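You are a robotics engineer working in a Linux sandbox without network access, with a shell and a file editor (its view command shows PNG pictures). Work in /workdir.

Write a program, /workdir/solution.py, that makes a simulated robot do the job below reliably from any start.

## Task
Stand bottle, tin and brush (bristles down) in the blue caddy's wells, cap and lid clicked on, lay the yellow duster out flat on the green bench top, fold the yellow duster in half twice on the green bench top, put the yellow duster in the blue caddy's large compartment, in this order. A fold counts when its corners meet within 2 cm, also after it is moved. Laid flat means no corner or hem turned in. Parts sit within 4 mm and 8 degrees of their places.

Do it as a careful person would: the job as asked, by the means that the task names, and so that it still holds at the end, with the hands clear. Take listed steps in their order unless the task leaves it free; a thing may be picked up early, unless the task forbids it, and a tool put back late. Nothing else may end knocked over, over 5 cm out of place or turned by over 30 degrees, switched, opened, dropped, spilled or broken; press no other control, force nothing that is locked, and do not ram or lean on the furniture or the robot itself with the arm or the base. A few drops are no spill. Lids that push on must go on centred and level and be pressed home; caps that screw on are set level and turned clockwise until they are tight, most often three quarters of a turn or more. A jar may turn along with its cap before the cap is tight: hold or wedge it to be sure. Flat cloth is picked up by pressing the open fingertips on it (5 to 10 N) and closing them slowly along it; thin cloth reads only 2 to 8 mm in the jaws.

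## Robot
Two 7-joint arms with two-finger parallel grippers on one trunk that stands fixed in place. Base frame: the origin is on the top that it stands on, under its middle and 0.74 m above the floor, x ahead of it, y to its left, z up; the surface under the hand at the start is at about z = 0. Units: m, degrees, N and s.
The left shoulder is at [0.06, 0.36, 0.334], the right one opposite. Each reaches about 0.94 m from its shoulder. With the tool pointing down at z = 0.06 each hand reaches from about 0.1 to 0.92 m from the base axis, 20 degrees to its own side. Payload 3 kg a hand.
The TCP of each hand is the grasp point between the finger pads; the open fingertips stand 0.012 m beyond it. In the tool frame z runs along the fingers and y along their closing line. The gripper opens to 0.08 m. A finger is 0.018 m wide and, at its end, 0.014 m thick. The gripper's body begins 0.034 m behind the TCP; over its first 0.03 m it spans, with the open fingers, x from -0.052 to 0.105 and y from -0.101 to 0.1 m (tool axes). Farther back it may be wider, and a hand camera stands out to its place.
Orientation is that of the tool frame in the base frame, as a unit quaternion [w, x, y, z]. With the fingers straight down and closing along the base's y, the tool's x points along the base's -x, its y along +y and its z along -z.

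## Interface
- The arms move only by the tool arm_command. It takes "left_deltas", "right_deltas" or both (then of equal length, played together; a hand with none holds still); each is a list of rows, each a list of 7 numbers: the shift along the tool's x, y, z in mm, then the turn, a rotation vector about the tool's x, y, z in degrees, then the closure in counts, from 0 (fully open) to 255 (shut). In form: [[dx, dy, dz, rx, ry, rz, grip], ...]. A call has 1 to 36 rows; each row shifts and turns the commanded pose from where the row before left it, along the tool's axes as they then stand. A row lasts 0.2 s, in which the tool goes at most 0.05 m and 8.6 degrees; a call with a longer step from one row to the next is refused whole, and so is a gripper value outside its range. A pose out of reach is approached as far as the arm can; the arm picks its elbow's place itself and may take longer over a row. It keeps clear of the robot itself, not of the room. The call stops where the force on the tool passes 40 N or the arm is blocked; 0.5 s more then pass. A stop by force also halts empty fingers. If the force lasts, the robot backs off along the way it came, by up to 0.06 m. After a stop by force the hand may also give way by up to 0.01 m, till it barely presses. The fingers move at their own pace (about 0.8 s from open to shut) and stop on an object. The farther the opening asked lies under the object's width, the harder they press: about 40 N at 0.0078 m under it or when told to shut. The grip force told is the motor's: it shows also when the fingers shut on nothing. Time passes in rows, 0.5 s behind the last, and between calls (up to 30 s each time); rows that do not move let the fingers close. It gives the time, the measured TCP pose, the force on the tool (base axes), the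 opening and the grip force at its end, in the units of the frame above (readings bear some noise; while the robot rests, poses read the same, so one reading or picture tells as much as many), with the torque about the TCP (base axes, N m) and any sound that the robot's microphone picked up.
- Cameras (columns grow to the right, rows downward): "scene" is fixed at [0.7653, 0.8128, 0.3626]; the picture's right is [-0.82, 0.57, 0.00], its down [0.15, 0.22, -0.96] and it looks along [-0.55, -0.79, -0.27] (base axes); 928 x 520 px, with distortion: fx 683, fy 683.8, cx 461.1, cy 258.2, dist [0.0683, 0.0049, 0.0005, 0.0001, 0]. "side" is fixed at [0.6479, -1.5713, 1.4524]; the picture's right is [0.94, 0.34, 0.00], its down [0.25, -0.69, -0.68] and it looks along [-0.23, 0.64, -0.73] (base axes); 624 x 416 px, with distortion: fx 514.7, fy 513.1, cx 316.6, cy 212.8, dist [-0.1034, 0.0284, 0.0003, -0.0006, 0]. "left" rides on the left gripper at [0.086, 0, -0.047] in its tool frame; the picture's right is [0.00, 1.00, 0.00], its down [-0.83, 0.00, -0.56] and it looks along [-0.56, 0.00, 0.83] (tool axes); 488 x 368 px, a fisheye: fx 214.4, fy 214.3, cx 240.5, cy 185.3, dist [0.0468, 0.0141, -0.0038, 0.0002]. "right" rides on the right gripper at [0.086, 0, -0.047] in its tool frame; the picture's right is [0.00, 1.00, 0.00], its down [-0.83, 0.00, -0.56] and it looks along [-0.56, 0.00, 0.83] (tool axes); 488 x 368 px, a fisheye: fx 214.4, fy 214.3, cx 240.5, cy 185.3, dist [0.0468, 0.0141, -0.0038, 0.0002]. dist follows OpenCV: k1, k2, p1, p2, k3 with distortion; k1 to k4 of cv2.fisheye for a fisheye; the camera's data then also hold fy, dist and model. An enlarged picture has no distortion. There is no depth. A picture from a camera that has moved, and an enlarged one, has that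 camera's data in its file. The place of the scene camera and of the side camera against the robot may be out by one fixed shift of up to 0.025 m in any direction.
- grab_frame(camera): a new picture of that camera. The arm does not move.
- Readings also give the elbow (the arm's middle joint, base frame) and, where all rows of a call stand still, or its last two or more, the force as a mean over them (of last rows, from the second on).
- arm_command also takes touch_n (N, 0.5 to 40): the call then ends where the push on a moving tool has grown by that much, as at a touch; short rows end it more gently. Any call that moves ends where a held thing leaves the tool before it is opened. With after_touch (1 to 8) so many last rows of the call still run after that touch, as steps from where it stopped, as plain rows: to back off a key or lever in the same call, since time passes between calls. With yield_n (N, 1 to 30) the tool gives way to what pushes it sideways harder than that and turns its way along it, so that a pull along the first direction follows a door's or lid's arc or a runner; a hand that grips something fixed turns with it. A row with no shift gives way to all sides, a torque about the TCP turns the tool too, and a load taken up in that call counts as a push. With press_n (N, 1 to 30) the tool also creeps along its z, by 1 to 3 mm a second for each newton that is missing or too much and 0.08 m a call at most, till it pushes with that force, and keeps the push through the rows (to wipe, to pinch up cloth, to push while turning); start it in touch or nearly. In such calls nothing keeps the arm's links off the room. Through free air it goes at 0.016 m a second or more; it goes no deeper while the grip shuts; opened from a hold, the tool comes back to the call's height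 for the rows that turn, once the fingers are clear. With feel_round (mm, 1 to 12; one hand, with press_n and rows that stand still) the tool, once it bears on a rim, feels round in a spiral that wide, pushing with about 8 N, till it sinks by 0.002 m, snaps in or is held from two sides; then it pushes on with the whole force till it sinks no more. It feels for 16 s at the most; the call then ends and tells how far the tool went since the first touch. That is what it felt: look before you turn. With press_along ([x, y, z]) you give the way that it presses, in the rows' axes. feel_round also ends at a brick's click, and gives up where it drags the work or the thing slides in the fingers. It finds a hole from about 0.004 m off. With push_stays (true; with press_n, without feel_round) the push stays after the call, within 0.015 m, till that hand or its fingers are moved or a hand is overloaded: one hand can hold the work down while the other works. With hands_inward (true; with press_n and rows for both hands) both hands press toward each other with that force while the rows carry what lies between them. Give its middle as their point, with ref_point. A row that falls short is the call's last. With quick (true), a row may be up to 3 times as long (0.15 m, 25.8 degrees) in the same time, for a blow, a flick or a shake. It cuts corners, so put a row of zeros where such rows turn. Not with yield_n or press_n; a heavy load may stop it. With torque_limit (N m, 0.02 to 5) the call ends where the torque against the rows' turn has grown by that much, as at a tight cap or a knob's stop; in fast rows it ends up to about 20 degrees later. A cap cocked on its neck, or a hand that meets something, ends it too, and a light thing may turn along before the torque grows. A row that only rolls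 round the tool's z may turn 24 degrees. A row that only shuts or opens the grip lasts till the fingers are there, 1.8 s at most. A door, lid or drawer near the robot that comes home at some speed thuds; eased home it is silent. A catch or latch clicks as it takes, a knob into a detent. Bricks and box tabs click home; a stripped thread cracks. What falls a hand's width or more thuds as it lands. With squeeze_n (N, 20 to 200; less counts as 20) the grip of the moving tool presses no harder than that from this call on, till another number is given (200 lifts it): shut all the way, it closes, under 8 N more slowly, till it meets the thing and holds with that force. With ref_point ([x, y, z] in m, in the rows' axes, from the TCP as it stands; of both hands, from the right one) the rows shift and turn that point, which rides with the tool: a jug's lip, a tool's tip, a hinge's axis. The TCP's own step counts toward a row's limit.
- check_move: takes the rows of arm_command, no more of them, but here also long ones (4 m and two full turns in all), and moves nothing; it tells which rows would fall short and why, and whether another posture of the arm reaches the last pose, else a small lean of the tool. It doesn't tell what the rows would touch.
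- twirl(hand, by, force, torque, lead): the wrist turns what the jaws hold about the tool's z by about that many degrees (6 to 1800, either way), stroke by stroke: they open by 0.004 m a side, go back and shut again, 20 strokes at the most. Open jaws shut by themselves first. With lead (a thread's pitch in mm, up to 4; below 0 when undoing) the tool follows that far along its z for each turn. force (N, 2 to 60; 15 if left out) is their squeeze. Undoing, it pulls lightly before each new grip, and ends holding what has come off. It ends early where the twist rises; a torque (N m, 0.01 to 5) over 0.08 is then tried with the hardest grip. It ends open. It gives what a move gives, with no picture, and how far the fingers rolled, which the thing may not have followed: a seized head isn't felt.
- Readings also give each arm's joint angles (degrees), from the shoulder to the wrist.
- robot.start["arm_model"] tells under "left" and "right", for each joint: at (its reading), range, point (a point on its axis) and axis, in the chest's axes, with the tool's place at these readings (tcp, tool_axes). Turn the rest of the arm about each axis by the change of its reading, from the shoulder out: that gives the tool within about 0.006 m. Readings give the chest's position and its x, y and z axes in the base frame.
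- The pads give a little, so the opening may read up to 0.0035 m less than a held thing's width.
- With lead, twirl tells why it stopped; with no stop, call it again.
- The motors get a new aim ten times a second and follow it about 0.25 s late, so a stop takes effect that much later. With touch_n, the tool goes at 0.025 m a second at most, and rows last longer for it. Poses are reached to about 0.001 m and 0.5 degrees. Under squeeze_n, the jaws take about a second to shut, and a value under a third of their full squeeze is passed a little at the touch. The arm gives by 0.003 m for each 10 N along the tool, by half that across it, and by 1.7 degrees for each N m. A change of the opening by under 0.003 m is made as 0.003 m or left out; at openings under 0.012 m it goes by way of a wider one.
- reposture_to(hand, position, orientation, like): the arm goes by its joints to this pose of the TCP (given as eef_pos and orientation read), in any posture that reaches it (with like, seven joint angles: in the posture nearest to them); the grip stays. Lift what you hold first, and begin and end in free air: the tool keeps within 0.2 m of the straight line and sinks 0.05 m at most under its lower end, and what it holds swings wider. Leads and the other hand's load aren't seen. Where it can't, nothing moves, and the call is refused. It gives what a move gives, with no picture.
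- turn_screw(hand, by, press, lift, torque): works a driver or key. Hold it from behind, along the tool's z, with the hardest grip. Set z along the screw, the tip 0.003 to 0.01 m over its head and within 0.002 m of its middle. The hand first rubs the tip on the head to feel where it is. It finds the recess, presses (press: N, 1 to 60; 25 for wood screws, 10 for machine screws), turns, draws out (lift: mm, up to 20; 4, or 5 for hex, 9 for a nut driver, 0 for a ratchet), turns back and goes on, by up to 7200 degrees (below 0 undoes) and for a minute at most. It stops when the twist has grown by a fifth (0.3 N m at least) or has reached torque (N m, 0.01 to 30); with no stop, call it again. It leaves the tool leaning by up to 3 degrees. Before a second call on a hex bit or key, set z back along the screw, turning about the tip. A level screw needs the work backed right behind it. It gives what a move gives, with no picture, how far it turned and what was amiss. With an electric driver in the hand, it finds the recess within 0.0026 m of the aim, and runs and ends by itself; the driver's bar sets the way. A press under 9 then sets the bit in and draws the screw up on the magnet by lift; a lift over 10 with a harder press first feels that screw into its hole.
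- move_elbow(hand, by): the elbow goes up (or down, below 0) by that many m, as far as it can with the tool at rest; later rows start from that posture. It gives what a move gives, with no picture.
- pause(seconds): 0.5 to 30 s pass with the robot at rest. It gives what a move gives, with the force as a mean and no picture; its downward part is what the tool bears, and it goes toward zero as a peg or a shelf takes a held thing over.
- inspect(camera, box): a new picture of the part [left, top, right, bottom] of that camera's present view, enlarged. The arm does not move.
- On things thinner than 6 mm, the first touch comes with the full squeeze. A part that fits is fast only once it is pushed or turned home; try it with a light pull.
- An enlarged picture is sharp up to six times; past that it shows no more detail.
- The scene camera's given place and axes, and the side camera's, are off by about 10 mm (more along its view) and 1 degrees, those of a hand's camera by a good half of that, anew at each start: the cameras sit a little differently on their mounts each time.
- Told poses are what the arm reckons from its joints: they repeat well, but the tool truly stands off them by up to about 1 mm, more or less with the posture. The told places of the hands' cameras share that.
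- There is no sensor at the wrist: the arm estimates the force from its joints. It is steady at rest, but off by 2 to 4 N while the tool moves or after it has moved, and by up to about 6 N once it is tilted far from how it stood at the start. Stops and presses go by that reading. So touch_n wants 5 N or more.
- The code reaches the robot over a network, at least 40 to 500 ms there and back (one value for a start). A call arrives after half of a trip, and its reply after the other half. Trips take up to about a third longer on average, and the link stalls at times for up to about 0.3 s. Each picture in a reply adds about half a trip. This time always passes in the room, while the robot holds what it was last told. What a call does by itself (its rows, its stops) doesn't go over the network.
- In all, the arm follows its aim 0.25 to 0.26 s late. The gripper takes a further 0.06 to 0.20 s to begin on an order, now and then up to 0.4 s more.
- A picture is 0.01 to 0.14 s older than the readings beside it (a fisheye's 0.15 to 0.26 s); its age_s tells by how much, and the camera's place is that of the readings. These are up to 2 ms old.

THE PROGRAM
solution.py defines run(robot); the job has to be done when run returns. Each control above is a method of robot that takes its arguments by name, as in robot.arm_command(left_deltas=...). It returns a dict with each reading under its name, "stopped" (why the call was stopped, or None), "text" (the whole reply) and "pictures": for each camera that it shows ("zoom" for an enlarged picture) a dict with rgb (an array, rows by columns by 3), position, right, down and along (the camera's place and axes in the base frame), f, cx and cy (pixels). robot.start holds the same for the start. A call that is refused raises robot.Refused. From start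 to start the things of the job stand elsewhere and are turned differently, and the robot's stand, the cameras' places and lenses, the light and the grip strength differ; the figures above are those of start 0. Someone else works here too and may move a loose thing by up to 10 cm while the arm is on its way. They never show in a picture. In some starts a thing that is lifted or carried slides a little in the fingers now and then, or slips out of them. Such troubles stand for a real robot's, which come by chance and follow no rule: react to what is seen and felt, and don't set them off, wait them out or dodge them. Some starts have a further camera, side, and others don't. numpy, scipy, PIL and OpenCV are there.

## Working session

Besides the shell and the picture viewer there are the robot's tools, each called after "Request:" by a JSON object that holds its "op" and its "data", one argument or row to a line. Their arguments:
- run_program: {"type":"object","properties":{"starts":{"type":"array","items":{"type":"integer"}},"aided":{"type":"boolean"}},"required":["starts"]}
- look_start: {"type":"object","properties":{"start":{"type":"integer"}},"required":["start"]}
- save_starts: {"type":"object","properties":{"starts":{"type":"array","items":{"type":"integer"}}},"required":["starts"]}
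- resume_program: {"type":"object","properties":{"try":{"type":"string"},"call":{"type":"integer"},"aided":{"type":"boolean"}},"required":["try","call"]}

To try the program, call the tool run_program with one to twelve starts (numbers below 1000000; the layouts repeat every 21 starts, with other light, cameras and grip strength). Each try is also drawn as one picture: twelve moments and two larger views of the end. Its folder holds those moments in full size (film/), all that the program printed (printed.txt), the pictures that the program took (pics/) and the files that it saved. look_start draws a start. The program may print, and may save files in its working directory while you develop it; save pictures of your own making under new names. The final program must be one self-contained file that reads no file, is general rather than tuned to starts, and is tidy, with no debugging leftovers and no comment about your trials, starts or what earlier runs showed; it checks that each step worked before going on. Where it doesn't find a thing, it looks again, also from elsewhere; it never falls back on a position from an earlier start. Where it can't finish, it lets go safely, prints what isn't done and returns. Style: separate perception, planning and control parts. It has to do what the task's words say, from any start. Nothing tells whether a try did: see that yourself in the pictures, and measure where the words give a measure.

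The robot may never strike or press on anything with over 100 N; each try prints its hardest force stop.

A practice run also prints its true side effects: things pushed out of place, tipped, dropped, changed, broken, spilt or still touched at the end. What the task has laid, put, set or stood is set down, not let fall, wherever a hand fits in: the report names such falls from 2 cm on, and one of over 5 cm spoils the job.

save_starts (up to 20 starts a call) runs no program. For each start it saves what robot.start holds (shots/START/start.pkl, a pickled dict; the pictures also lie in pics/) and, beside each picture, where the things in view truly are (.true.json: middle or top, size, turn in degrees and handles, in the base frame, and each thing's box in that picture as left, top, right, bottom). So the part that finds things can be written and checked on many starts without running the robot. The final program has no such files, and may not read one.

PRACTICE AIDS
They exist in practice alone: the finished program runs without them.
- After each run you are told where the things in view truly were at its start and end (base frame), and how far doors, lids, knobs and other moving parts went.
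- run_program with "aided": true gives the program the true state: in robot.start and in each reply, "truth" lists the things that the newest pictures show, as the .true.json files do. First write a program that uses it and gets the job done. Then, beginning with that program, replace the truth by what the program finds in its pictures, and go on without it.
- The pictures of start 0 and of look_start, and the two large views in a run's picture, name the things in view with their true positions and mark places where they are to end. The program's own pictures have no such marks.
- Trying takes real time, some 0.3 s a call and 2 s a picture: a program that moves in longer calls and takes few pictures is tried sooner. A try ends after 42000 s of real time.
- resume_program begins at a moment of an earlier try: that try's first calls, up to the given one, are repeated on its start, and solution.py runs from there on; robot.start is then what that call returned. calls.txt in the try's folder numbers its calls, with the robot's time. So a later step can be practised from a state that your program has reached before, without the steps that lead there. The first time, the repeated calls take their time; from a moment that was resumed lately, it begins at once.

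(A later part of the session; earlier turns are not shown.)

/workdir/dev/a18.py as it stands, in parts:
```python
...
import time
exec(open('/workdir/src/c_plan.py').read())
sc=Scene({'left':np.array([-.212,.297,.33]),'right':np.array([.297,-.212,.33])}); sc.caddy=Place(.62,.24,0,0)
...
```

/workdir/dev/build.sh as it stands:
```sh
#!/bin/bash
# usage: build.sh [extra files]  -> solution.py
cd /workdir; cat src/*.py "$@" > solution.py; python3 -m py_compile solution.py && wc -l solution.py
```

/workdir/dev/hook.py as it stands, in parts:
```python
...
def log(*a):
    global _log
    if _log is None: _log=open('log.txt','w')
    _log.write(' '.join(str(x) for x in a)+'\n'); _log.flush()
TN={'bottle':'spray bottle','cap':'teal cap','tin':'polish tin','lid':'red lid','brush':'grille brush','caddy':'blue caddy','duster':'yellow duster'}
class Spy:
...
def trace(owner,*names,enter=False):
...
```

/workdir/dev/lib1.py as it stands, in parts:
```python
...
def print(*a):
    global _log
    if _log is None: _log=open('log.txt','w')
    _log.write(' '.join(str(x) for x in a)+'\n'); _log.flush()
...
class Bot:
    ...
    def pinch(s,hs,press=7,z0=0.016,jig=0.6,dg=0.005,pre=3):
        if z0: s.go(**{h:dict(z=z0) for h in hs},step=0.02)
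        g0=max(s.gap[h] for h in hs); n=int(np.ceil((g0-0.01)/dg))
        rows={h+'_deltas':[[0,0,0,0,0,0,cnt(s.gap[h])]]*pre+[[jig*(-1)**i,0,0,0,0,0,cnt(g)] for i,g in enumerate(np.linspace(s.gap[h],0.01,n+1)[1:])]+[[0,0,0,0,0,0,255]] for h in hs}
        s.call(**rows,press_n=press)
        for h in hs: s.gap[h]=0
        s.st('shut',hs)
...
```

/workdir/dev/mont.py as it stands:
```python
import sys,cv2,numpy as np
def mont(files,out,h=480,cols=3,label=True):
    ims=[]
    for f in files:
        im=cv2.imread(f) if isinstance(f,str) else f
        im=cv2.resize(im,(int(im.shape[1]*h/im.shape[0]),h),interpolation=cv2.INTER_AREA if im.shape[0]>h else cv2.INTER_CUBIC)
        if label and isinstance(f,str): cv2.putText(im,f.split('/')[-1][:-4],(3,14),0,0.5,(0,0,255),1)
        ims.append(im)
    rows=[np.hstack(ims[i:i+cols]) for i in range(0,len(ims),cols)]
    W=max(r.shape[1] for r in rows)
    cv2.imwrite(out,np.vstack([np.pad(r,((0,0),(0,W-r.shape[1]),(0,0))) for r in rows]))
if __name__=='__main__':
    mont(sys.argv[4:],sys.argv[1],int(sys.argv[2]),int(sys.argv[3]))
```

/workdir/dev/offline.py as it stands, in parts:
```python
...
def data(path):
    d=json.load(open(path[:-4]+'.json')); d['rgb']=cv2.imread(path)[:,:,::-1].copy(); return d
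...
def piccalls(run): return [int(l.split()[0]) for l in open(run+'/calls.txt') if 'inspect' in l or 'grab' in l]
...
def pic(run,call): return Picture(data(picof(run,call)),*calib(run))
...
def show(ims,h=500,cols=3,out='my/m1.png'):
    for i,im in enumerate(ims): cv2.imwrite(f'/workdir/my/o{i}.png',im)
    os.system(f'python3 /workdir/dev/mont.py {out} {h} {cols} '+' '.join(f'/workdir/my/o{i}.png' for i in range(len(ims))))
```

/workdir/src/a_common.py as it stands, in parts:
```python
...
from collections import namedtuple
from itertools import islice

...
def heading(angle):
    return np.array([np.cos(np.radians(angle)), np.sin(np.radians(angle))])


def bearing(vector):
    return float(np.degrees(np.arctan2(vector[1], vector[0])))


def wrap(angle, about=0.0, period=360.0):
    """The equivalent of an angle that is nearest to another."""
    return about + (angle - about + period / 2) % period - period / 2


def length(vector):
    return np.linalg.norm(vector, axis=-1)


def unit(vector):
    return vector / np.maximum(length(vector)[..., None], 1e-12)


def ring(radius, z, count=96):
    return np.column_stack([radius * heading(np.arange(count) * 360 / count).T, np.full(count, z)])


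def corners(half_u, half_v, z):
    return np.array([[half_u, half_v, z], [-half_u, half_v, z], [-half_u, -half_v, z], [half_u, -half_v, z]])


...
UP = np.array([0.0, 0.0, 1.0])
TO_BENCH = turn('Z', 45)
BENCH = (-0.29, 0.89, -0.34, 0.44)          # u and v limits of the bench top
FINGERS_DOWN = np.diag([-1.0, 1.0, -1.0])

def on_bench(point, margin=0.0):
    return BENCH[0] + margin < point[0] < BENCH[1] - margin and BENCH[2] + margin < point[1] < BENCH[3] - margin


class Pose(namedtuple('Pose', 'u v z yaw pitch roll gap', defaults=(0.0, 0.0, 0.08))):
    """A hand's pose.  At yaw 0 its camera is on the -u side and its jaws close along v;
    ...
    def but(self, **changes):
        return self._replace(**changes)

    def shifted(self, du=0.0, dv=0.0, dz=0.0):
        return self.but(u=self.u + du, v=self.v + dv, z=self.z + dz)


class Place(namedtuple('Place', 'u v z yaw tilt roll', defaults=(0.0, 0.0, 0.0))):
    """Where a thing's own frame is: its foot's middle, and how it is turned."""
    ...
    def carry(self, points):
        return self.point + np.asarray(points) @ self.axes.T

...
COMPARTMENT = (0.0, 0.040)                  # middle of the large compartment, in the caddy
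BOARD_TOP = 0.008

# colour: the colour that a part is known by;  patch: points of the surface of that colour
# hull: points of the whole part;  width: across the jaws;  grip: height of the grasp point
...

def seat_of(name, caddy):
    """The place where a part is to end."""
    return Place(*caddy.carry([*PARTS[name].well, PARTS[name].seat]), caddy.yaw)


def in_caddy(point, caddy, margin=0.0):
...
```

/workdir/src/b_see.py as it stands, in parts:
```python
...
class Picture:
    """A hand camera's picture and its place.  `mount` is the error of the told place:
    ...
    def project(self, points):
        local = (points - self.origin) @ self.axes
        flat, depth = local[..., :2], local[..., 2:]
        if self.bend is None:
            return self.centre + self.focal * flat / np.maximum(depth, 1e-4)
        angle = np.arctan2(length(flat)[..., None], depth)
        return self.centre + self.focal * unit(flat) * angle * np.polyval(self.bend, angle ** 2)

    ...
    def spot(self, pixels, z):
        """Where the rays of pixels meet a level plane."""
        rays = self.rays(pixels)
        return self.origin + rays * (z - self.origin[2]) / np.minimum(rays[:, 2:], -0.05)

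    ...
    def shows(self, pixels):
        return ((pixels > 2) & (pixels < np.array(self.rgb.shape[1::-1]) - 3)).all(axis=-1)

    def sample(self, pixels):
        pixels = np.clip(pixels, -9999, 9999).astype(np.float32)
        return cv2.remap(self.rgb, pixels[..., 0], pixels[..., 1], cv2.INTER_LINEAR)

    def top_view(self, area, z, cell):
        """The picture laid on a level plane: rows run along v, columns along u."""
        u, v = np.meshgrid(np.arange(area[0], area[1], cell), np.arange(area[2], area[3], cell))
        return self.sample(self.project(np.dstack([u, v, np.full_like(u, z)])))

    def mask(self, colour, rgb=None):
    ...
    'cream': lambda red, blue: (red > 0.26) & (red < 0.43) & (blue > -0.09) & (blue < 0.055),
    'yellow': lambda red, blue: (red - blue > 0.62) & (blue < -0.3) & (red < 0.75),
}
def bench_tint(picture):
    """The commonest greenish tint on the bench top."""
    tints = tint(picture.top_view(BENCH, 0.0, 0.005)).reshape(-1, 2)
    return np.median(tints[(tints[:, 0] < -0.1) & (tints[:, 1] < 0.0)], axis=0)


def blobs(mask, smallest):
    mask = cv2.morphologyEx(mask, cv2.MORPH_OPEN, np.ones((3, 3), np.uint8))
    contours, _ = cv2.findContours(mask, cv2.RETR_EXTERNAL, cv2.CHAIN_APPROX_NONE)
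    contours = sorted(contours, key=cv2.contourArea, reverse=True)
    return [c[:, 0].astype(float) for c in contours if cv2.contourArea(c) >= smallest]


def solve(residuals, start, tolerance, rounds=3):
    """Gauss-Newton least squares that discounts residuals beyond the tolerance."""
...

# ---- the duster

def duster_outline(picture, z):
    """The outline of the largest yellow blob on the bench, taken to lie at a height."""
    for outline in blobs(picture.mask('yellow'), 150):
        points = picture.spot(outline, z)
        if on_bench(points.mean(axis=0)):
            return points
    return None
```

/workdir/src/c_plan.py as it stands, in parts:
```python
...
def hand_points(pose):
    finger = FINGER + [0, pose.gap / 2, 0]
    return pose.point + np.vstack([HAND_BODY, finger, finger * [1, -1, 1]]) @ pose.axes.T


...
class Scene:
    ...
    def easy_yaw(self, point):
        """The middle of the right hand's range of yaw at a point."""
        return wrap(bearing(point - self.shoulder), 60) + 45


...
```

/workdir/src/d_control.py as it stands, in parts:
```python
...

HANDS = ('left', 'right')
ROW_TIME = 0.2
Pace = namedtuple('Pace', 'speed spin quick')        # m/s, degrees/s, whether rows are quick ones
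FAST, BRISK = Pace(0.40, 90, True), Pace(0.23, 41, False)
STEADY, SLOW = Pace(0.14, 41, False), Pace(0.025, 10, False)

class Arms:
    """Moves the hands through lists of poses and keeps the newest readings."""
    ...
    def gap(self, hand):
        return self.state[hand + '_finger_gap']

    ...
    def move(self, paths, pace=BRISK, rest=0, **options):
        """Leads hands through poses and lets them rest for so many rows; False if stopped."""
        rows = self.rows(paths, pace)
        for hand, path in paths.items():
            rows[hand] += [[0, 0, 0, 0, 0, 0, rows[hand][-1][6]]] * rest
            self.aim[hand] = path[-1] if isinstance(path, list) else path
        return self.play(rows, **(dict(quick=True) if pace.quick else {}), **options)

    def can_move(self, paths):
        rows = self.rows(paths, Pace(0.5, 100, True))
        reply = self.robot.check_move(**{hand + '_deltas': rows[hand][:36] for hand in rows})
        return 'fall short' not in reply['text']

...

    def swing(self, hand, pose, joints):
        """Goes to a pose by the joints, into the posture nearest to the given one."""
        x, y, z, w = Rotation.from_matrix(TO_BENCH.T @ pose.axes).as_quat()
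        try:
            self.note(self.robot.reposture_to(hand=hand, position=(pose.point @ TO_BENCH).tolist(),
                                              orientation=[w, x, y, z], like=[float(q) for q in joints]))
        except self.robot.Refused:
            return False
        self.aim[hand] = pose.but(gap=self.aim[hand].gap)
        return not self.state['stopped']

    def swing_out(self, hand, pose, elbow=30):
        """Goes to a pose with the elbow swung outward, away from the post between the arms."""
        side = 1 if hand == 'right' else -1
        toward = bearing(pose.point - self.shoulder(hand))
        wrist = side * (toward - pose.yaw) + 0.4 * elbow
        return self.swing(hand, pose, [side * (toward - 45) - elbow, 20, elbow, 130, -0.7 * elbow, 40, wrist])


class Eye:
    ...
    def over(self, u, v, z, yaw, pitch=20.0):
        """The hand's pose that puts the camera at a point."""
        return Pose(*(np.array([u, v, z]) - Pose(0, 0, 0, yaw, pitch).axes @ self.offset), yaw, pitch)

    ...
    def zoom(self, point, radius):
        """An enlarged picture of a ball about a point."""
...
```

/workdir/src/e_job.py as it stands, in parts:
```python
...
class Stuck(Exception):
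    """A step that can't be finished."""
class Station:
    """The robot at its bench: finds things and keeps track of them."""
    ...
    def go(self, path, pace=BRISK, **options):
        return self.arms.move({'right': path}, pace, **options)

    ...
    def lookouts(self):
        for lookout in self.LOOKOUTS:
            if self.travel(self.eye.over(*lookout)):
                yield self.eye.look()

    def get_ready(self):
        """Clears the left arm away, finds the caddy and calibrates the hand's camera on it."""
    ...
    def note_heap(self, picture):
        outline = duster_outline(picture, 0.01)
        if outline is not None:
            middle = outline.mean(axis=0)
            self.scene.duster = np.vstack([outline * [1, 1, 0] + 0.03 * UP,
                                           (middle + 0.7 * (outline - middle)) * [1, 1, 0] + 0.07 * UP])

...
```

```bash
cd /workdir; python3 - <<'E'
import re
s=open('src/b_see.py').read()
i=s.index('# ---- the duster')
s=s[:i]+'''# ---- the duster

Tip = namedtuple('Tip', 'point legs angle')             # legs: the outline's directions away from it
Quad = namedtuple('Quad', 'corners sides gaps dent')    # gaps: how far the cloth falls short of each corner


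def duster_outline(picture, z):
    """The outline of the largest yellow blob on the bench, taken to lie at a height:
    anticlockwise, with a point to each millimetre."""
    for outline in blobs(picture.mask('yellow'), 150):
        points = picture.spot(outline, z)[::-1, :2]
        if on_bench(points.mean(axis=0)):
            points = (points + np.roll(points, 1, axis=0) + np.roll(points, -1, axis=0)) / 3
            points = points if cv2.contourArea(points.astype(np.float32), True) > 0 else points[::-1]
            way = np.cumsum(length(points - np.roll(points, 1, axis=0)))
            return np.column_stack([np.interp(np.arange(0, way[-1], 0.001), way, x, period=way[-1]) for x in points.T])
    return None


def middle_of(outline):
    moments = cv2.moments((1000 * outline).astype(np.float32))
    return np.array([moments['m10'], moments['m01']]) / moments['m00'] / 1000


def find_tips(outline):
    """The outline's sharp outward corners."""
    def ahead(steps):
        return np.roll(outline, -steps, axis=0)

    legs = np.stack([unit(ahead(20) - ahead(4)), unit(ahead(-20) - ahead(-4))], axis=1)
    chords = unit(ahead(10) - outline), unit(ahead(-10) - outline)
    sharpness = np.where((left_of(chords[0]) * chords[1]).sum(axis=1) > 0, (chords[0] * chords[1]).sum(axis=1), -1)
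    peaks = sharpness >= np.max([np.roll(sharpness, steps) for steps in range(-15, 16)], axis=0)
    angles = np.degrees(np.arccos(np.clip((legs[:, 0] * legs[:, 1]).sum(axis=1), -1, 1)))
    return [Tip(outline[i], legs[i], angles[i]) for i in np.flatnonzero(peaks & (sharpness > -0.6) & (angles < 108))]


def fit_quad(outline):
    """The four straight sides that fit an outline best."""
    points = outline.astype(np.float32)
    ends = cv2.boxPoints(cv2.minAreaRect(1000 * points)) / 1000
    for _ in range(3):
        normals, offsets = [], []
        for a, b, c in zip(ends, np.roll(ends, -1, axis=0), np.roll(ends, -2, axis=0)):
            along, inward = np.linalg.solve(np.column_stack([b - a, c - b]), (points - a).T)
            near = points[(np.abs(along - 0.5) < 0.42) & (inward < 0.25)]
            if len(near) < 20:
                return None
            line = cv2.fitLine(1000 * near, cv2.DIST_HUBER, 2, 0.01, 0.001).ravel()
            normals.append(left_of(line[:2]))
            offsets.append(normals[-1] @ line[2:] / 1000)
        ends = np.array([np.linalg.lstsq([normals[i - 1], normals[i]], [offsets[i - 1], offsets[i]], rcond=None)[0]
                         for i in range(4)])
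    ends = np.roll(ends, -np.argmin(ends.sum(axis=1)), axis=0)
    frame = (1000 * ends).astype(np.float32)
    dent = max(abs(cv2.pointPolygonTest(frame, tuple(1000 * point), True)) for point in outline[::3]) / 1000
    return Quad(ends, length(np.roll(ends, -1, axis=0) - ends), length(outline[:, None] - ends).min(axis=0), dent)


def duster_is_gone(picture, outline):
    """Whether bare bench now shows where the duster's border lay."""
    border = outline + 0.008 * left_of(unit(np.roll(outline, -5, axis=0) - np.roll(outline, 5, axis=0)))
    pixels = picture.project(np.column_stack([border, np.zeros(len(border))]))
    colours = picture.sample(pixels[picture.shows(pixels)][None]) if picture.shows(pixels).any() else None
    return colours is not None and picture.mask('green', colours).sum() > 0.4 * picture.mask('yellow', colours).sum()
'''
open('src/b_see.py','w').write(s)
s=open('src/a_common.py').read()
s=s.replace('''def ring(radius''','''def left_of(vector):
    """A level vector turned a quarter anticlockwise."""
    return vector @ [[0, 1], [-1, 0]]


def ring(radius''')
s=s.replace('''BOARD_TOP = 0.008
''','''BOARD_TOP = 0.008
DUSTER_SIDE = 0.29
''').replace("}\n\n\n\ndef seat_of","}\n\n\ndef seat_of")
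open('src/a_common.py','w').write(s)
E
cat > dev/b2.py <<'E'
exec(open('/workdir/dev/offline.py').read())
def topim(q,o,area=(.05,.5,.03,.45),cell=.0007,z=.002):
    im=np.ascontiguousarray(q.top_view(area,z,cell)[:,:,::-1].astype(np.uint8))
    f=lambda p:np.round((np.array(p)-[area[0],area[2]])/cell).astype(np.int32)
    cv2.polylines(im,[f(o)],True,(255,0,255),1)
    for t in find_tips(o):
        for l in t.legs: cv2.line(im,tuple(f(t.point)),tuple(f(t.point+.02*l)),(0,0,255),2)
        print('  tip',t.point,round(t.angle),round(bearing(t.legs[0])),round(bearing(t.legs[1])),length(t.point-middle_of(o)).round(3))
    Q=fit_quad(o)
    if Q: cv2.polylines(im,[f(Q.corners)],True,(255,255,255),1); print('  quad',Q.corners.round(3).tolist(),Q.sides,Q.gaps,round(Q.dent,4))
    return np.ascontiguousarray(im[::-1])
if __name__=='__main__':
  ims=[]
  q=pic('runs/028_start3',piccalls('runs/028_start3')[0]); o=duster_outline(q,.002); ims.append(topim(q,o))
  for f in('011_start1/pics/027','012_start1/pics/046','017_start1/pics/063','018_start1/pics/069','021_start1/pics/098'):
    q=Picture(data(f'runs/{f}_right.png'),np.zeros(6)); q.cast=bench_tint(q); print(f)
    o=duster_outline(q,.002); ims.append(topim(q,o))
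  show(ims,560,3)
E
python3 dev/b2.py
```

```text
  tip [0.3379 0.3062] 99 146 -115 0.097
  tip [0.3232 0.1511] 63 46 109 0.121
  quad [[0.142, 0.245], [0.337, 0.138], [0.324, 0.325], [0.25, 0.343]] [0.2224 0.1875 0.0765 0.146 ] [0.0131 0.0154 0.0072 0.0045] 0.0605
011_start1/pics/027
  tip [0.421  0.3924] 39 170 -152 0.203
  tip [0.1548 0.416 ] 92 -96 -5 0.186
  tip [0.1189 0.1313] 93 -6 87 0.196
  tip [0.409  0.1412] 91 95 -174 0.191
  quad [[0.113, 0.125], [0.415, 0.132], [0.394, 0.393], [0.139, 0.42]] [0.3019 0.2623 0.2559 0.2965] [0.0087 0.0109 0.0025 0.0152] 0.0272
012_start1/pics/046
  tip [0.4446 0.3843] 88 -179 -91 0.206
  tip [0.1664 0.395 ] 86 -85 1 0.197
  tip [0.1364 0.1084] 84 -3 81 0.208
  quad [[0.133, 0.107], [0.432, 0.09], [0.451, 0.384], [0.159, 0.398]] [0.2994 0.2946 0.2919 0.292 ] [0.0037 0.0188 0.0057 0.0076] 0.0136
017_start1/pics/063
  tip [0.1909 0.4037] 94 -93 1 0.194
  tip [0.1608 0.114 ] 87 2 89 0.213
  quad [[0.159, 0.12], [0.435, 0.111], [0.484, 0.394], [0.194, 0.4]] [0.2763 0.287  0.2892 0.2822] [0.0006 0.0036 0.008  0.0043] 0.0084
018_start1/pics/069
  tip [0.4415 0.3603] 84 173 -103 0.169
  tip [0.1367 0.3868] 94 -90 4 0.169
  tip [0.1278 0.2413] 86 -3 83 0.166
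  quad [[0.127, 0.239], [0.429, 0.213], [0.44, 0.362], [0.138, 0.391]] [0.3034 0.1496 0.303  0.1519] [0.0024 0.0076 0.0006 0.0022] 0.0049
021_start1/pics/098
  tip [0.4467 0.2099] 92 91 -177 0.111
  tip [0.4506 0.3607] 88 -179 -91 0.108
  tip [0.2976 0.3736] 97 -98 -1 0.11
  tip [0.2875 0.2219] 92 -2 90 0.106
  quad [[0.285, 0.215], [0.446, 0.207], [0.451, 0.358], [0.296, 0.377]] [0.1603 0.1508 0.1563 0.1632] [0.0071 0.0019 0.0011 0.0042] 0.0073
```

View /workdir/my/m1.png

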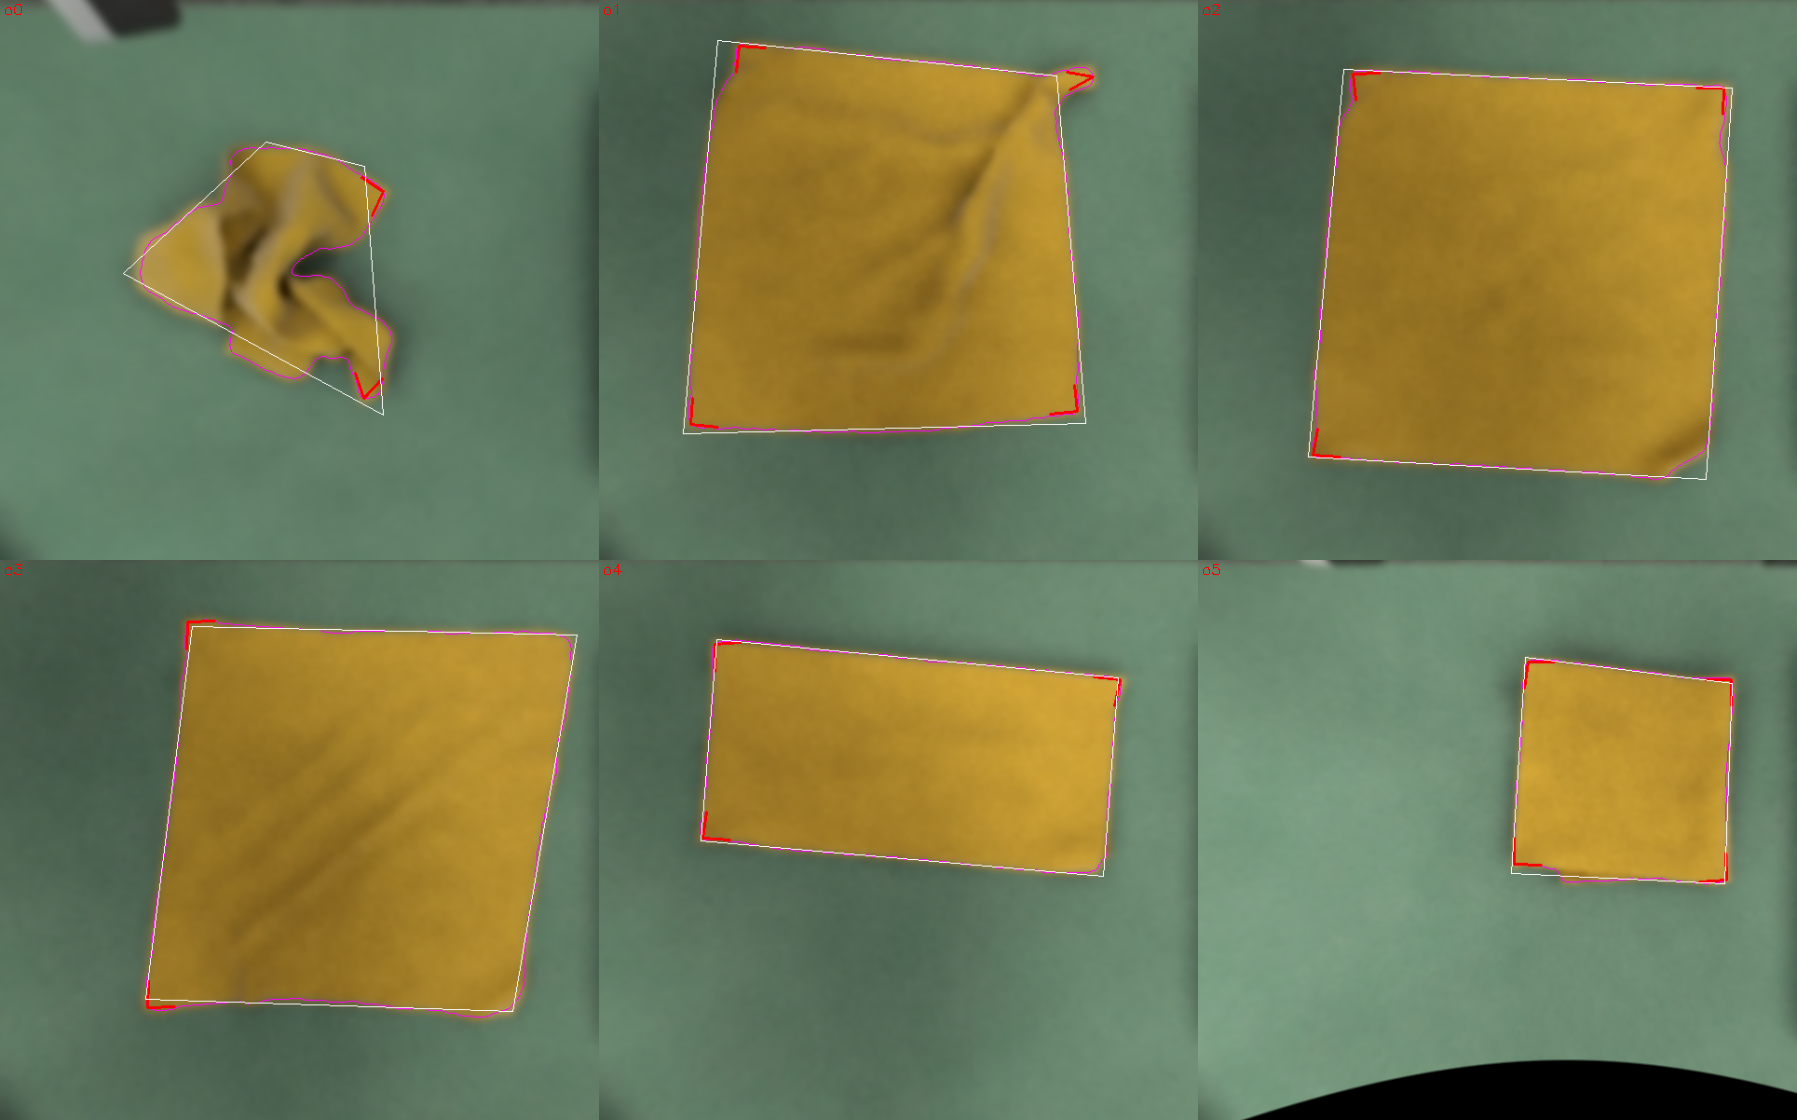

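```bash
cd /workdir; python3 - <<'E'
s=open('src/b_see.py').read()
s=s.replace("""(red - blue > 0.62) & (blue < -0.3) & (red < 0.75)""","""(red > 0.28) & (red < 0.75) & (blue < -0.22)""")
open('src/b_see.py','w').write(s)
s=open('src/a_common.py').read()
s=s.replace("DUSTER_SIDE = 0.29\n","DUSTER_SIDE = 0.297\n").replace("from itertools import islice","from itertools import combinations, islice")
s=s.replace("FINGERS_DOWN = np","HANDS = ('left', 'right')\nFINGERS_DOWN = np")
open('src/a_common.py','w').write(s)

s=open('src/c_plan.py').read()
s=s.rstrip('\n')+'''


# ---- the duster

# A way to lay held cloth down.  end: where the hands' middle ends;  way: the bearing that they lead it along
# profile: from the hang on, how far short of the end they are, and how high;  wipe: how far they go on, opened
Lay = namedtuple('Lay', 'end way profile wipe')

WHOLE = ((0.315, 0.33), (0.305, 0.285), (0.255, 0.225), (0.11, 0.08), (0.04, 0.025), (0.0, 0.0155))
HALVED = ((0.22, 0.16), (0.20, 0.13), (0.15, 0.105), (0.03, 0.03), (0.0, 0.018))
QUARTERED = ((0.23, 0.15), (0.21, 0.115), (0.15, 0.09), (0.03, 0.035), (0.0, 0.024))
OVER_WALL = ((0.21, 0.165), (0.19, 0.135), (0.12, 0.12), (0.02, 0.04), (0.0, 0.026))
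WORK_SPOT = np.array([0.28, 0.25])          # clear bench that both hands reach
SPREADS = (Lay(WORK_SPOT + (0, 0.15), 90, tuple((0.92 * short, z) for short, z in WHOLE), 0.035),
           Lay(WORK_SPOT - (0, 0.135), -90, WHOLE, 0.035))
FIRST_FOLD = Lay(WORK_SPOT + (0, 0.095), 90, HALVED, 0.004)
SECOND_FOLD = Lay(WORK_SPOT + (0.13, 0.02), 0, QUARTERED, 0.004)
TOWARD_LEFT = heading(135)
TUNE = dict(inset=0.016, pitch=-8)


def pinch_at(point, facing, gap, pitch=0.0):
    """A pinch whose jaws close across the direction that the back of the hand faces."""
    return Pose(point[0], point[1], 0.017, bearing(facing), pitch, 0.0, gap)


def share_out(*poses):
    """Gives each of two poses to the hand on its side; a single one goes to the right hand."""
    poses = sorted(poses, key=lambda pose: pose.point[:2] @ TOWARD_LEFT)
    return {hand: pose.but(yaw=wrap(pose.yaw, yaw)) for hand, yaw, pose in zip(('right', 'left'), (135, -45), poses)}


def hands_are_clear(poses):
    left, right = (hand_points(poses[hand])[::3] for hand in HANDS)
    return length(left[:, None] - right).min() > 0.015


def tip_pinch(tip, toward, inset):
    """A square corner is taken by the hem that leads toward the other hand, a narrow tip across its width."""
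    if tip.angle < 75:
        inward = unit(tip.legs.sum(axis=0))
        return pinch_at(tip.point + 0.015 * inward, inward, 0.06)
    hem, other = sorted(tip.legs, key=lambda leg: -leg @ toward)
    hem = unit(toward) if hem @ unit(toward) > 0.95 else hem
    inward = left_of(hem) * np.sign(left_of(hem) @ other)
    return pinch_at(tip.point + inset * hem + 0.014 * inward, hem, 0.05, TUNE['pitch'] if inset > 0.0155 else 0.0)


def spreading_grips(outline):
    """Pinches to hang the duster from, each with the spacing for the hang: first the two ends of a
    straight hem, then two tips that stick out of the heap, and last a single tip."""
    middle, tips, options = middle_of(outline), find_tips(outline), []
    for a, b in combinations(tips, 2):
        span = b.point - a.point
        in_line = min((a.legs @ unit(span)).max(), -(b.legs @ unit(span)).min()) > 0.95
        flaw = abs(a.angle - 90) + abs(b.angle - 90)
        if in_line and flaw < 30 and 0.85 < length(span) / DUSTER_SIDE < 1.05:
            cost, inset, spacing = flaw + 0.4 * abs(wrap(bearing(span), 0, 180)), TUNE['inset'], None
        else:
            cost, inset, spacing = 1000 * (1 - length(a.point - middle) - length(b.point - middle)), 0.015, 0.245
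        grips = share_out(tip_pinch(a, span, inset), tip_pinch(b, -span, inset))
        if length(span) < 1.05 * DUSTER_SIDE and hands_are_clear(grips):
            options.append((cost, grips, spacing))
    for point in (outline[np.argmax(length(outline - middle))], outline[np.argmax(outline[:, 0])]):
        inward = unit(middle - point)
        options.append((1000, share_out(pinch_at(point + 0.02 * inward, inward, 0.06)), 0.0))
    return [option[1:] for option in sorted(options, key=lambda option: option[0])]


def is_spread(quad):
    """Whether the duster lies open, but for a corner that may be turned in."""
    return quad is not None and quad.sides.min() > 0.93 * DUSTER_SIDE and quad.dent < 0.022 and quad.gaps.max() < 0.03


def skew(quad):
    """By how much the first diagonal is longer than the second."""
    return length(quad.corners[2] - quad.corners[0]) - length(quad.corners[3] - quad.corners[1])


def fingertip_at(quad, corner, inside):
    """The shut fingertips on the cloth near a corner, and the direction out over that corner."""
    outward = unit(quad.corners[corner] - quad.corners[corner - 2])
    point = quad.corners[corner] - (quad.gaps[corner] + inside) * outward
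    return Pose(*point, 0.017, 0.0 if outward[0] < 0 else 180.0, TUNE['pitch'], 0.0, 0.0), outward


def crease_grips(quad, side, insets, gap, pitches):
    """Pinches at the middles of a side and of its opposite, which hang the cloth folded in half."""
    a, b = ((quad.corners[i % 4] + quad.corners[(i + 1) % 4]) / 2 for i in (side, side + 2))
    along = unit(b - a)
    return share_out(pinch_at(a + insets[0] * along, along, gap, pitches[0]),
                     pinch_at(b - insets[1] * along, -along, gap, pitches[1]))


def bundle_grip(quad):
    """A pinch on the second crease of the twice folded duster."""
    along = unit(quad.corners[2] - quad.corners[1])
    return share_out(pinch_at(quad.corners[1] + 0.058 * along + 0.010 * left_of(along), along, 0.04))


def stowing(caddy):
    return Lay(caddy.carry([COMPARTMENT[0] + 0.062, COMPARTMENT[1] - 0.002, 0])[:2], caddy.yaw, OVER_WALL, 0.008)


def laying_paths(held, spacing, lay):
    """The hands' paths up to the hang, and from there down to where the cloth lies."""
    across = wrap(lay.way + 90, 135, 180)
    points = np.array([held[hand].point[:2] for hand in held])
    span = held['left'].point - held['right'].point if len(held) == 2 else heading(across) * 0
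    before = np.array([*points.mean(axis=0), wrap(bearing(span), 135), length(span)])
    after = np.array([*(lay.end - lay.profile[0][0] * heading(lay.way)), across,
                      length(span) + 0.003 * (len(held) - 1) if spacing is None else spacing])
    up, down = {}, {}
    for hand, pose in held.items():
        side, yaw = (0.5, across - 180) if hand == 'left' else (-0.5, across)
        up[hand] = [pose.but(z=0.06)]
        for done in (0.25, 0.5, 0.75, 1.0):
            u, v, angle, apart = before + done * (after - before)
            point = np.array([u, v]) + side * apart * heading(angle)
            z = np.interp(done, (0, 0.5), (0.06, lay.profile[0][1]))
            up[hand].append(pose.but(u=point[0], v=point[1], z=z, yaw=pose.yaw + done * (yaw - pose.yaw)))
        down[hand] = [up[hand][-1].shifted(*(lay.profile[0][0] - short) * heading(lay.way)).but(z=z)
                      for short, z in lay.profile[1:]]
    return up, down


'''
open('src/c_plan.py','w').write(s)

s=open('src/d_control.py').read()
s=s.replace("HANDS = ('left', 'right')\n","")
s=s.replace("STEADY, SLOW = Pace(0.14, 41, False), Pace(0.025, 10, False)","STEADY, GENTLE, SLOW = Pace(0.14, 41, False), Pace(0.10, 30, False), Pace(0.025, 10, False)")
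s=s.replace('''    def swing(self, hand''','''    def pinch(self, hands, force):
        """Presses the open fingertips on cloth and closes them along it.  False if a hand got nothing."""
        paths = {}
        for hand in hands:
            pose = self.pose(hand)
            gaps = np.linspace(pose.gap, 0.015, int(max(self.aim[hand].gap for hand in hands) / 0.01) + 1)
            paths[hand] = [pose] * 3 + [pose.but(gap=gap).shifted(0.0003 * (i % 2)) for i, gap in enumerate(gaps)][1:]
        return (self.move(paths, press_n=force)
                and self.move({hand: self.pose(hand).but(gap=0.0).shifted(dz=0.001) for hand in hands})
                and self.hold_cloth(hands))

    def hold_cloth(self, hands):
        return all(self.gap(hand) > 0.0008 for hand in hands)

    def swing(self, hand''')
open('src/d_control.py','w').write(s)

s=open('src/e_job.py').read()
s=s.replace("""            middle = outline.mean(axis=0)
            self.scene.duster = np.vstack([outline * [1, 1, 0] + 0.03 * UP,
                                           (middle + 0.7 * (outline - middle)) * [1, 1, 0] + 0.07 * UP])""","""            middle = middle_of(outline)
            self.scene.duster = np.vstack([np.insert(middle + share * (outline - middle), 2, z, axis=1)
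                                           for share, z in ((1.0, 0.03), (0.7, 0.07))])""")
open('src/e_job.py','w').write(s)
E
cat > src/f_fold.py <<'E'
class Folder:
    """Lays the duster out, folds it twice and puts it in the caddy."""
    ASIDE = Pose(0.07, 0.53, 0.22, -35, -8)

    def __init__(self, station):
        self.station, self.arms, self.eye, self.scene = station, station.arms, station.eye, station.scene
        self.outline = None
        self.arms.swing_out('left', self.ASIDE)
        self.arms.swing_out('right', self.eye.over(*WORK_SPOT, 0.40, 135))

    # ---- looking

    def look(self, near=WORK_SPOT, z=0.002):
        """Takes the hands off the duster and sights it from above.  Returns the four sides that fit it best."""
        for attempt in range(3):
            view = self.eye.over(*near, 0.40, min(135, self.scene.easy_yaw(np.append(near, 0))))
            self.arms.move({'left': self.retreat('left', self.ASIDE), 'right': self.retreat('right', view)}, FAST, rest=2)
            self.outline = duster_outline(self.eye.look(), z)
            if self.outline is None:
                self.outline = next(filter(np.any, (duster_outline(picture, z) for picture in self.station.lookouts())),
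                                    None)
            if self.outline is None:
                break
            middle = middle_of(self.outline)
            if length(middle - near) < 0.08 or attempt == 2:
                radius = length(self.outline - middle).max() + 0.015
                close = duster_outline(self.eye.zoom(np.append(middle, z), radius), z)
                self.outline = self.outline if close is None else close
                return fit_quad(self.outline)
            near = middle
        raise Stuck('the duster was not found')

    def retreat(self, hand, pose):
        here = self.arms.pose(hand)
        return [here.shifted(*-0.03 * heading(here.yaw)).but(z=max(here.z, 0.12)) if here.z < 0.1 else here, pose]

    # ---- the moves that the steps are made of

    def approach(self, grips):
        """The hands' paths to just above their grips, each coming from its own side."""
        return {hand: [grip.shifted(*-0.05 * heading(grip.yaw)).but(z=0.14), grip.but(z=0.06)]
                for hand, grip in grips.items()}

    def reach(self, grips):
        """Brings the hands over their grips; False if they can't get there or the duster has moved."""
        return (self.arms.move(self.approach(grips), FAST, rest=1)
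                and not duster_is_gone(self.eye.look(), self.outline))

    def take(self, grips, force=7):
        return self.arms.move(grips, GENTLE) and self.arms.pinch(list(grips), force)

    def let_go(self, hands, way=0.0, wipe=0.0):
        """Opens the jaws a little, smooths the pinched edge down by going on, and lifts the hands."""
        paths = {}
        for hand in hands:
            pose = self.arms.pose(hand).but(gap=0.034)
            on = pose.shifted(*wipe * heading(way))
            paths[hand] = [pose.shifted(*min(wipe, 0.012) * heading(way) * share) for share in (0.3, 0.7, 1.0)]
            paths[hand] += [on, on.shifted(dz=0.04)]
        self.arms.move(paths, GENTLE)

    def lay_down(self, hands, spacing, lay, pace=GENTLE):
        """Hangs the held cloth, lays it along the bench and lets go.  False if it slipped on the way."""
        up, down = laying_paths({hand: self.arms.pose(hand) for hand in hands}, spacing, lay)
        whole = self.arms.move(up, BRISK if pace is STEADY else STEADY, rest=2) and self.arms.move(down, pace)
        if not whole:
            self.set_down(hands)
        whole = whole and self.arms.hold_cloth(hands)
        self.let_go(hands, lay.way, lay.wipe)
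        return whole

    def set_down(self, hands):
        """Lowers whatever the hands still hold, drawing it out toward the middle of the work space."""
        poses = {hand: self.arms.pose(hand) for hand in hands}
        middle = np.mean([pose.point for pose in poses.values()], axis=0)
        shift = WORK_SPOT + (0, min(0.4 * middle[2], 0.12) * np.sign(WORK_SPOT[1] - middle[1])) - middle[:2]
        self.arms.move({hand: pose.shifted(*shift).but(z=0.03) for hand, pose in poses.items()}, STEADY)

    def slide(self, strokes):
        """Presses shut fingertips on the cloth and shifts each by its stroke."""
        tips = share_out(*(pose for pose, _ in strokes))
        if len(strokes) == 1 and strokes[0][0].yaw == 0:
            tips = {'left': strokes[0][0]}
        shifts = {hand: next(shift for pose, shift in strokes if pose[:2] == tip[:2]) for hand, tip in tips.items()}
        if self.arms.move(self.approach(tips), FAST, rest=1):
            self.arms.move({hand: [tip.but(z=0.035), tip.but(z=0.02), tip.but(z=0.013), tip.but(z=0.013)]
                            + [tip.shifted(*share * shifts[hand]).but(z=0.013) for share in (0.25, 0.5, 0.75, 1, 1)]
                            + [tip.shifted(*shifts[hand]).but(z=0.04)] for hand, tip in tips.items()}, STEADY)

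    # ---- the steps

    def spread(self, lay):
        """Hangs the duster by two corners and lays it down."""
        for grips, spacing in spreading_grips(self.outline):
            if self.arms.can_move({hand: path + [grips[hand]] for hand, path in self.approach(grips).items()}):
                if self.reach(grips) and self.take(grips):
                    return self.lay_down(list(grips), spacing, lay, STEADY)
                self.let_go(list(grips))
                return False
        return False

    def lay_out(self):
        """Spreads the duster till it lies flat and square.  Returns its sides."""
        spreads, drags, tugs = 0, 0, 0
        for _ in range(14):
            quad = self.look()
            turned_in = is_spread(quad) and quad.gaps.max() > 0.010
            if not is_spread(quad) or (turned_in and (drags > 0 or spreads == 1)):
                spreads += self.spread(SPREADS[spreads % 2])
                drags, tugs = 0, 0
            elif turned_in:
                tip, outward = fingertip_at(quad, quad.gaps.argmax() - 2, 0.035)
                self.slide([(tip, (0.015 + quad.gaps.max()) * outward)])
                drags += 1
            elif abs(skew(quad)) > 0.007 and tugs < 3:
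                ends = [fingertip_at(quad, int(skew(quad) > 0) + corner, 0.028) for corner in (0, 2)]
                self.slide([(tip, (0.001 + 0.45 * abs(skew(quad))) * outward) for tip, outward in ends])
                tugs += 1
            else:
                return quad
        raise Stuck('the duster could not be laid flat')

    def fold_once(self, quad):
        grips = crease_grips(quad, 1, (0.021, 0.021), 0.04, (TUNE['pitch'],) * 2)
        if self.reach(grips) and self.take(grips):
            return self.lay_down(HANDS, None, FIRST_FOLD)
        self.let_go(HANDS)
        return False

    def fold_again(self, quad):
        """The pinch at the first crease comes first and is lifted, so that both layers rise into the other."""
        grips = crease_grips(quad, 0, (0.017, 0.021), 0.07, (0, -10))
        if (self.reach(grips) and self.take({'left': grips['left']}, 10)
                and self.arms.move({'left': self.arms.pose('left').shifted(dz=0.02)}, GENTLE)
                and self.take({'right': grips['right']}, 10)):
            return self.lay_down(HANDS, None, SECOND_FOLD)
        self.let_go(HANDS)
        return False

    def shift_bundle(self, quad, lay):
        grips = bundle_grip(quad)
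        if self.reach(grips) and self.take({'right': grips['right'].but(z=0.02)}):
            return self.lay_down(['right'], 0.0, lay)
        self.let_go(['right'])
        return False


E
cat > dev/clothhook.py <<'E'
def scene_zoom(r,p,half):
    c=r.start['pictures']['scene']; d=np.array(p)@TO_BENCH-c['position']; x=c['cx']+c['f']*(d@c['right'])/(d@c['along']); y=c['cy']+c['f']*(d@c['down'])/(d@c['along'])
    k=half/length(d)*c['f']; H,W=c['rgb'].shape[:2]
    try: r.inspect(camera='scene',box=[int(max(0,x-k)),int(max(0,y-k*.7)),int(min(W,x+k)),int(min(H,y+k*.7))])
    except r.Refused: pass
def pairs(r):
    t=r.truth.get(TN['duster'])
    if not t: return
    C=np.array(t['own_corners'])@TO_BENCH.T; d=lambda i,j,n:round(1000*length((C[i]-C[j])[:n]))
    log('   PAIRS',' '.join('%d%d:%d/%d'%(i,j,d(i,j,2),d(i,j,3)) for i in range(4) for j in range(i+1,4)),'open',t.get('lies_open'))
def cloth_hooks(r,side=True):
    G=globals(); look=Folder.look
    def look2(s,*a,**k):
        q=look(s,*a,**k)
        if side: scene_zoom(r,[*middle_of(s.outline),.01],length(s.outline-middle_of(s.outline)).max()*1.1)
        pairs(r)
        if q: log('   QUAD',q.corners.round(3).tolist(),'sides',(1000*q.sides).round(),'gaps',(1000*q.gaps).round(),'dent',round(1000*q.dent),'skew',round(1000*skew(q)))
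        return q
    Folder.look=look2
    lp=G['laying_paths']; mv=Arms.move; ups=[]
    def lp2(*a):
        o=lp(*a); ups.append(o[0]); return o
    G['laying_paths']=lp2
    def mv2(s,paths,*a,**k):
        o=mv(s,paths,*a,**k)
        if side and ups and paths is ups[-1]:
            p=np.mean([x[-1].point for x in paths.values()],axis=0); scene_zoom(r,p*[1,1,.55],p[2]*.9+.03)
        return o
    Arms.move=mv2
    trace(Folder,'spread','slide','fold_once','fold_again','shift_bundle',enter=True); trace(Folder,'take','reach')
def station_for(robot):
    "a station for a fresh or a resumed run"
    r=Spy(robot); f='/workdir/my/station%d.pkl'%r.k
    if 'arm_model' in robot.start and robot.start['t']<0.01:
        st=Station(r); st.get_ready(); pickle.dump((st.eye.mount,st.eye.cast,tuple(st.scene.caddy),{k:v for k,v in robot.start.items() if k!='truth'}),open(f,'wb'))
    else:
        mount,cast,caddy,r.start=pickle.load(open(f,'rb')); st=Station(r); st.eye.mount,st.eye.cast,st.scene.caddy=mount,cast,Place(*caddy)
        st.arms.state=robot.start if 'left_eef_pos' in robot.start else r.pause(seconds=.5)
        for h,y in(('left',-45),('right',135)): st.arms.aim[h]=Pose(0,0,0,y,gap=0 if st.arms.state[h+'_grasp_force']>5 else st.arms.gap(h))
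    return r,st
E
cat > dev/x29.py <<'E'
def run(robot):
    try:
        r,st=station_for(robot); cloth_hooks(r)
        if r.k%2: TUNE['inset']=0.042
        f=Folder(st); q=f.lay_out()
        f.fold_once(q); q=f.look(z=0.004)
    except Exception: log(traceback.format_exc()); print('crash')
E
bash dev/build.sh dev/hook.py dev/clothhook.py dev/x29.py
cat > dev/b3.py <<'E'
exec(open('/workdir/dev/b2.py').read().split("if __name__")[0])
exec(open('/workdir/src/c_plan.py').read())
q=pic('runs/028_start3',piccalls('runs/028_start3')[0]); o=duster_outline(q,.002); topim(q,o)
def sh(o):
  for g,s in spreading_grips(o):
    print({h:np.round(p,3).tolist() for h,p in g.items()},s)
  g,s=spreading_grips(o)[0]
  up,dn=laying_paths(g,s,SPREADS[0])
  for i in range(5): print(np.round(up['left'][i],3),np.round(up['right'][i],3),hands_are_clear({h:up[h][i] for h in up}))
  print(np.round(dn['left'],3))
sh(o)
q=Picture(data(f'runs/011_start1/pics/027_right.png'),np.zeros(6)); q.cast=bench_tint(q); o=duster_outline(q,.002); topim(q,o); sh(o)
print(duster_is_gone(q,o),duster_is_gone(q,o+.02))
E
python3 dev/b3.py
```

```text
1428 solution.py
  tip [0.3247 0.1494] 66 45 112 0.123
  quad [[0.137, 0.243], [0.341, 0.143], [0.325, 0.331], [0.246, 0.342]] [0.2273 0.1887 0.0799 0.1476] [0.0164 0.0135 0.0118 0.003 ] 0.0608
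{'right': [0.318, 0.167, 0.017, 126.27, 0.0, 0.0, 0.06]} 0.0
{'right': [0.328, 0.206, 0.017, 147.115, 0.0, 0.0, 0.06]} 0.0Traceback (most recent call last):
  File "/workdir/dev/b3.py", line 11, in <module>
    sh(o)
    ~~^^^
  File "/workdir/dev/b3.py", line 9, in sh
    for i in range(5): print(np.round(up['left'][i],3),np.round(up['right'][i],3),hands_are_clear({h:up[h][i] for h in up}))
                                      ~~^^^^^^^^
KeyError: 'left'
```

```bash
cd /workdir; sed -i 's/unit(ahead(20) - ahead(4)), unit(ahead(-20) - ahead(-4))/unit(ahead(23) - ahead(6)), unit(ahead(-23) - ahead(-6))/; s/(sharpness > -0.6) \& (angles < 108)/(sharpness > -0.65) \& (angles < 112)/' src/b_see.py; python3 dev/b3.py
```

```text
  tip [0.3376 0.308 ] 92 150 -117 0.099
  tip [0.2234 0.3344] 108 -103 6 0.089
  tip [0.3247 0.1494] 55 55 110 0.123
  quad [[0.137, 0.243], [0.341, 0.143], [0.325, 0.331], [0.246, 0.342]] [0.2273 0.1887 0.0799 0.1476] [0.0164 0.0135 0.0118 0.003 ] 0.0608
{'right': [0.327, 0.164, 0.017, 82.552, 0.0, 0.0, 0.06], 'left': [0.318, 0.301, 0.017, -117.335, 0.0, 0.0, 0.05]} 0.245
{'right': [0.327, 0.164, 0.017, 82.552, 0.0, 0.0, 0.06], 'left': [0.234, 0.317, 0.017, -102.812, 0.0, 0.0, 0.05]} 0.245
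{'right': [0.318, 0.167, 0.017, 126.27, 0.0, 0.0, 0.06]} 0.0
{'right': [0.328, 0.206, 0.017, 147.115, 0.0, 0.0, 0.06]} 0.0
[   0.318    0.301    0.06  -117.335    0.       0.       0.05 ] [ 0.327  0.164  0.06  82.552  0.     0.     0.06 ] True
[  0.277   0.276   0.195 -88.001   0.      0.      0.05 ] [  0.347   0.128   0.195 106.914   0.      0.      0.06 ] True
[  0.232   0.237   0.33  -58.667   0.      0.      0.05 ] [  0.371   0.106   0.33  131.276   0.      0.      0.06 ] True
[  0.189   0.181   0.33  -29.334   0.      0.      0.05 ] [  0.392   0.101   0.33  155.638   0.      0.      0.06 ] True
[0.158 0.11  0.33  0.    0.    0.    0.05 ] [  0.402   0.11    0.33  180.      0.      0.      0.06 ] True
[[0.158 0.119 0.285 0.    0.    0.    0.05 ]
 [0.158 0.165 0.225 0.    0.    0.    0.05 ]
 [0.158 0.299 0.08  0.    0.    0.    0.05 ]
 [0.158 0.363 0.025 0.    0.    0.    0.05 ]
 [0.158 0.4   0.016 0.    0.    0.    0.05 ]]
  tip [0.4199 0.398 ] 37 -172 -136 0.206
  tip [0.1548 0.4167] 105 -105 0 0.187
  tip [0.118  0.1315] 91 -3 88 0.197
  tip [0.41   0.1408] 92 94 -174 0.192
  quad [[0.112, 0.124], [0.415, 0.131], [0.395, 0.394], [0.139, 0.42]] [0.3028 0.2629 0.2572 0.2974] [0.0093 0.0103 0.0027 0.0156] 0.0266
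{'right': [0.394, 0.154, 0.017, 181.837, -8.0, 0.0, 0.05], 'left': [0.134, 0.146, 0.017, 1.837, -8.0, 0.0, 0.05]} None
{'right': [0.134, 0.146, 0.017, 82.643, -8.0, 0.0, 0.05], 'left': [0.167, 0.399, 0.017, -97.357, -8.0, 0.0, 0.05]} None
{'right': [0.397, 0.156, 0.017, 87.804, 0.0, 0.0, 0.05], 'left': [0.406, 0.391, 0.017, -153.899, 0.0, 0.0, 0.06]} 0.245
{'right': [0.406, 0.391, 0.017, 206.101, 0.0, 0.0, 0.06], 'left': [0.169, 0.402, 0.017, -4.046, 0.0, 0.0, 0.05]} 0.245
{'right': [0.405, 0.385, 0.017, 220.417, 0.0, 0.0, 0.06]} 0.0
{'right': [0.406, 0.382, 0.017, 219.376, 0.0, 0.0, 0.06]} 0.0
[ 0.134  0.146  0.06   1.837 -8.     0.     0.05 ] [  0.394   0.154   0.06  181.837  -8.      0.      0.05 ] True
[ 0.137  0.137  0.195  1.378 -8.     0.     0.05 ] [  0.398   0.143   0.195 181.378  -8.      0.      0.05 ] True
[ 0.141  0.128  0.33   0.919 -8.     0.     0.05 ] [  0.403   0.132   0.33  180.919  -8.      0.      0.05 ] True
[ 0.145  0.119  0.33   0.459 -8.     0.     0.05 ] [  0.407   0.121   0.33  180.459  -8.      0.      0.05 ] True
[ 0.148  0.11   0.33   0.    -8.     0.     0.05 ] [  0.412   0.11    0.33  180.     -8.      0.      0.05 ] True
[[ 0.148  0.119  0.285  0.    -8.     0.     0.05 ]
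 [ 0.148  0.165  0.225  0.    -8.     0.     0.05 ]
 [ 0.148  0.299  0.08   0.    -8.     0.     0.05 ]
 [ 0.148  0.363  0.025  0.    -8.     0.     0.05 ]
 [ 0.148  0.4    0.016  0.    -8.     0.     0.05 ]]
False True
```

```bash
cd /workdir; bash dev/build.sh dev/hook.py dev/clothhook.py dev/x29.py
```

```text
1428 solution.py
```

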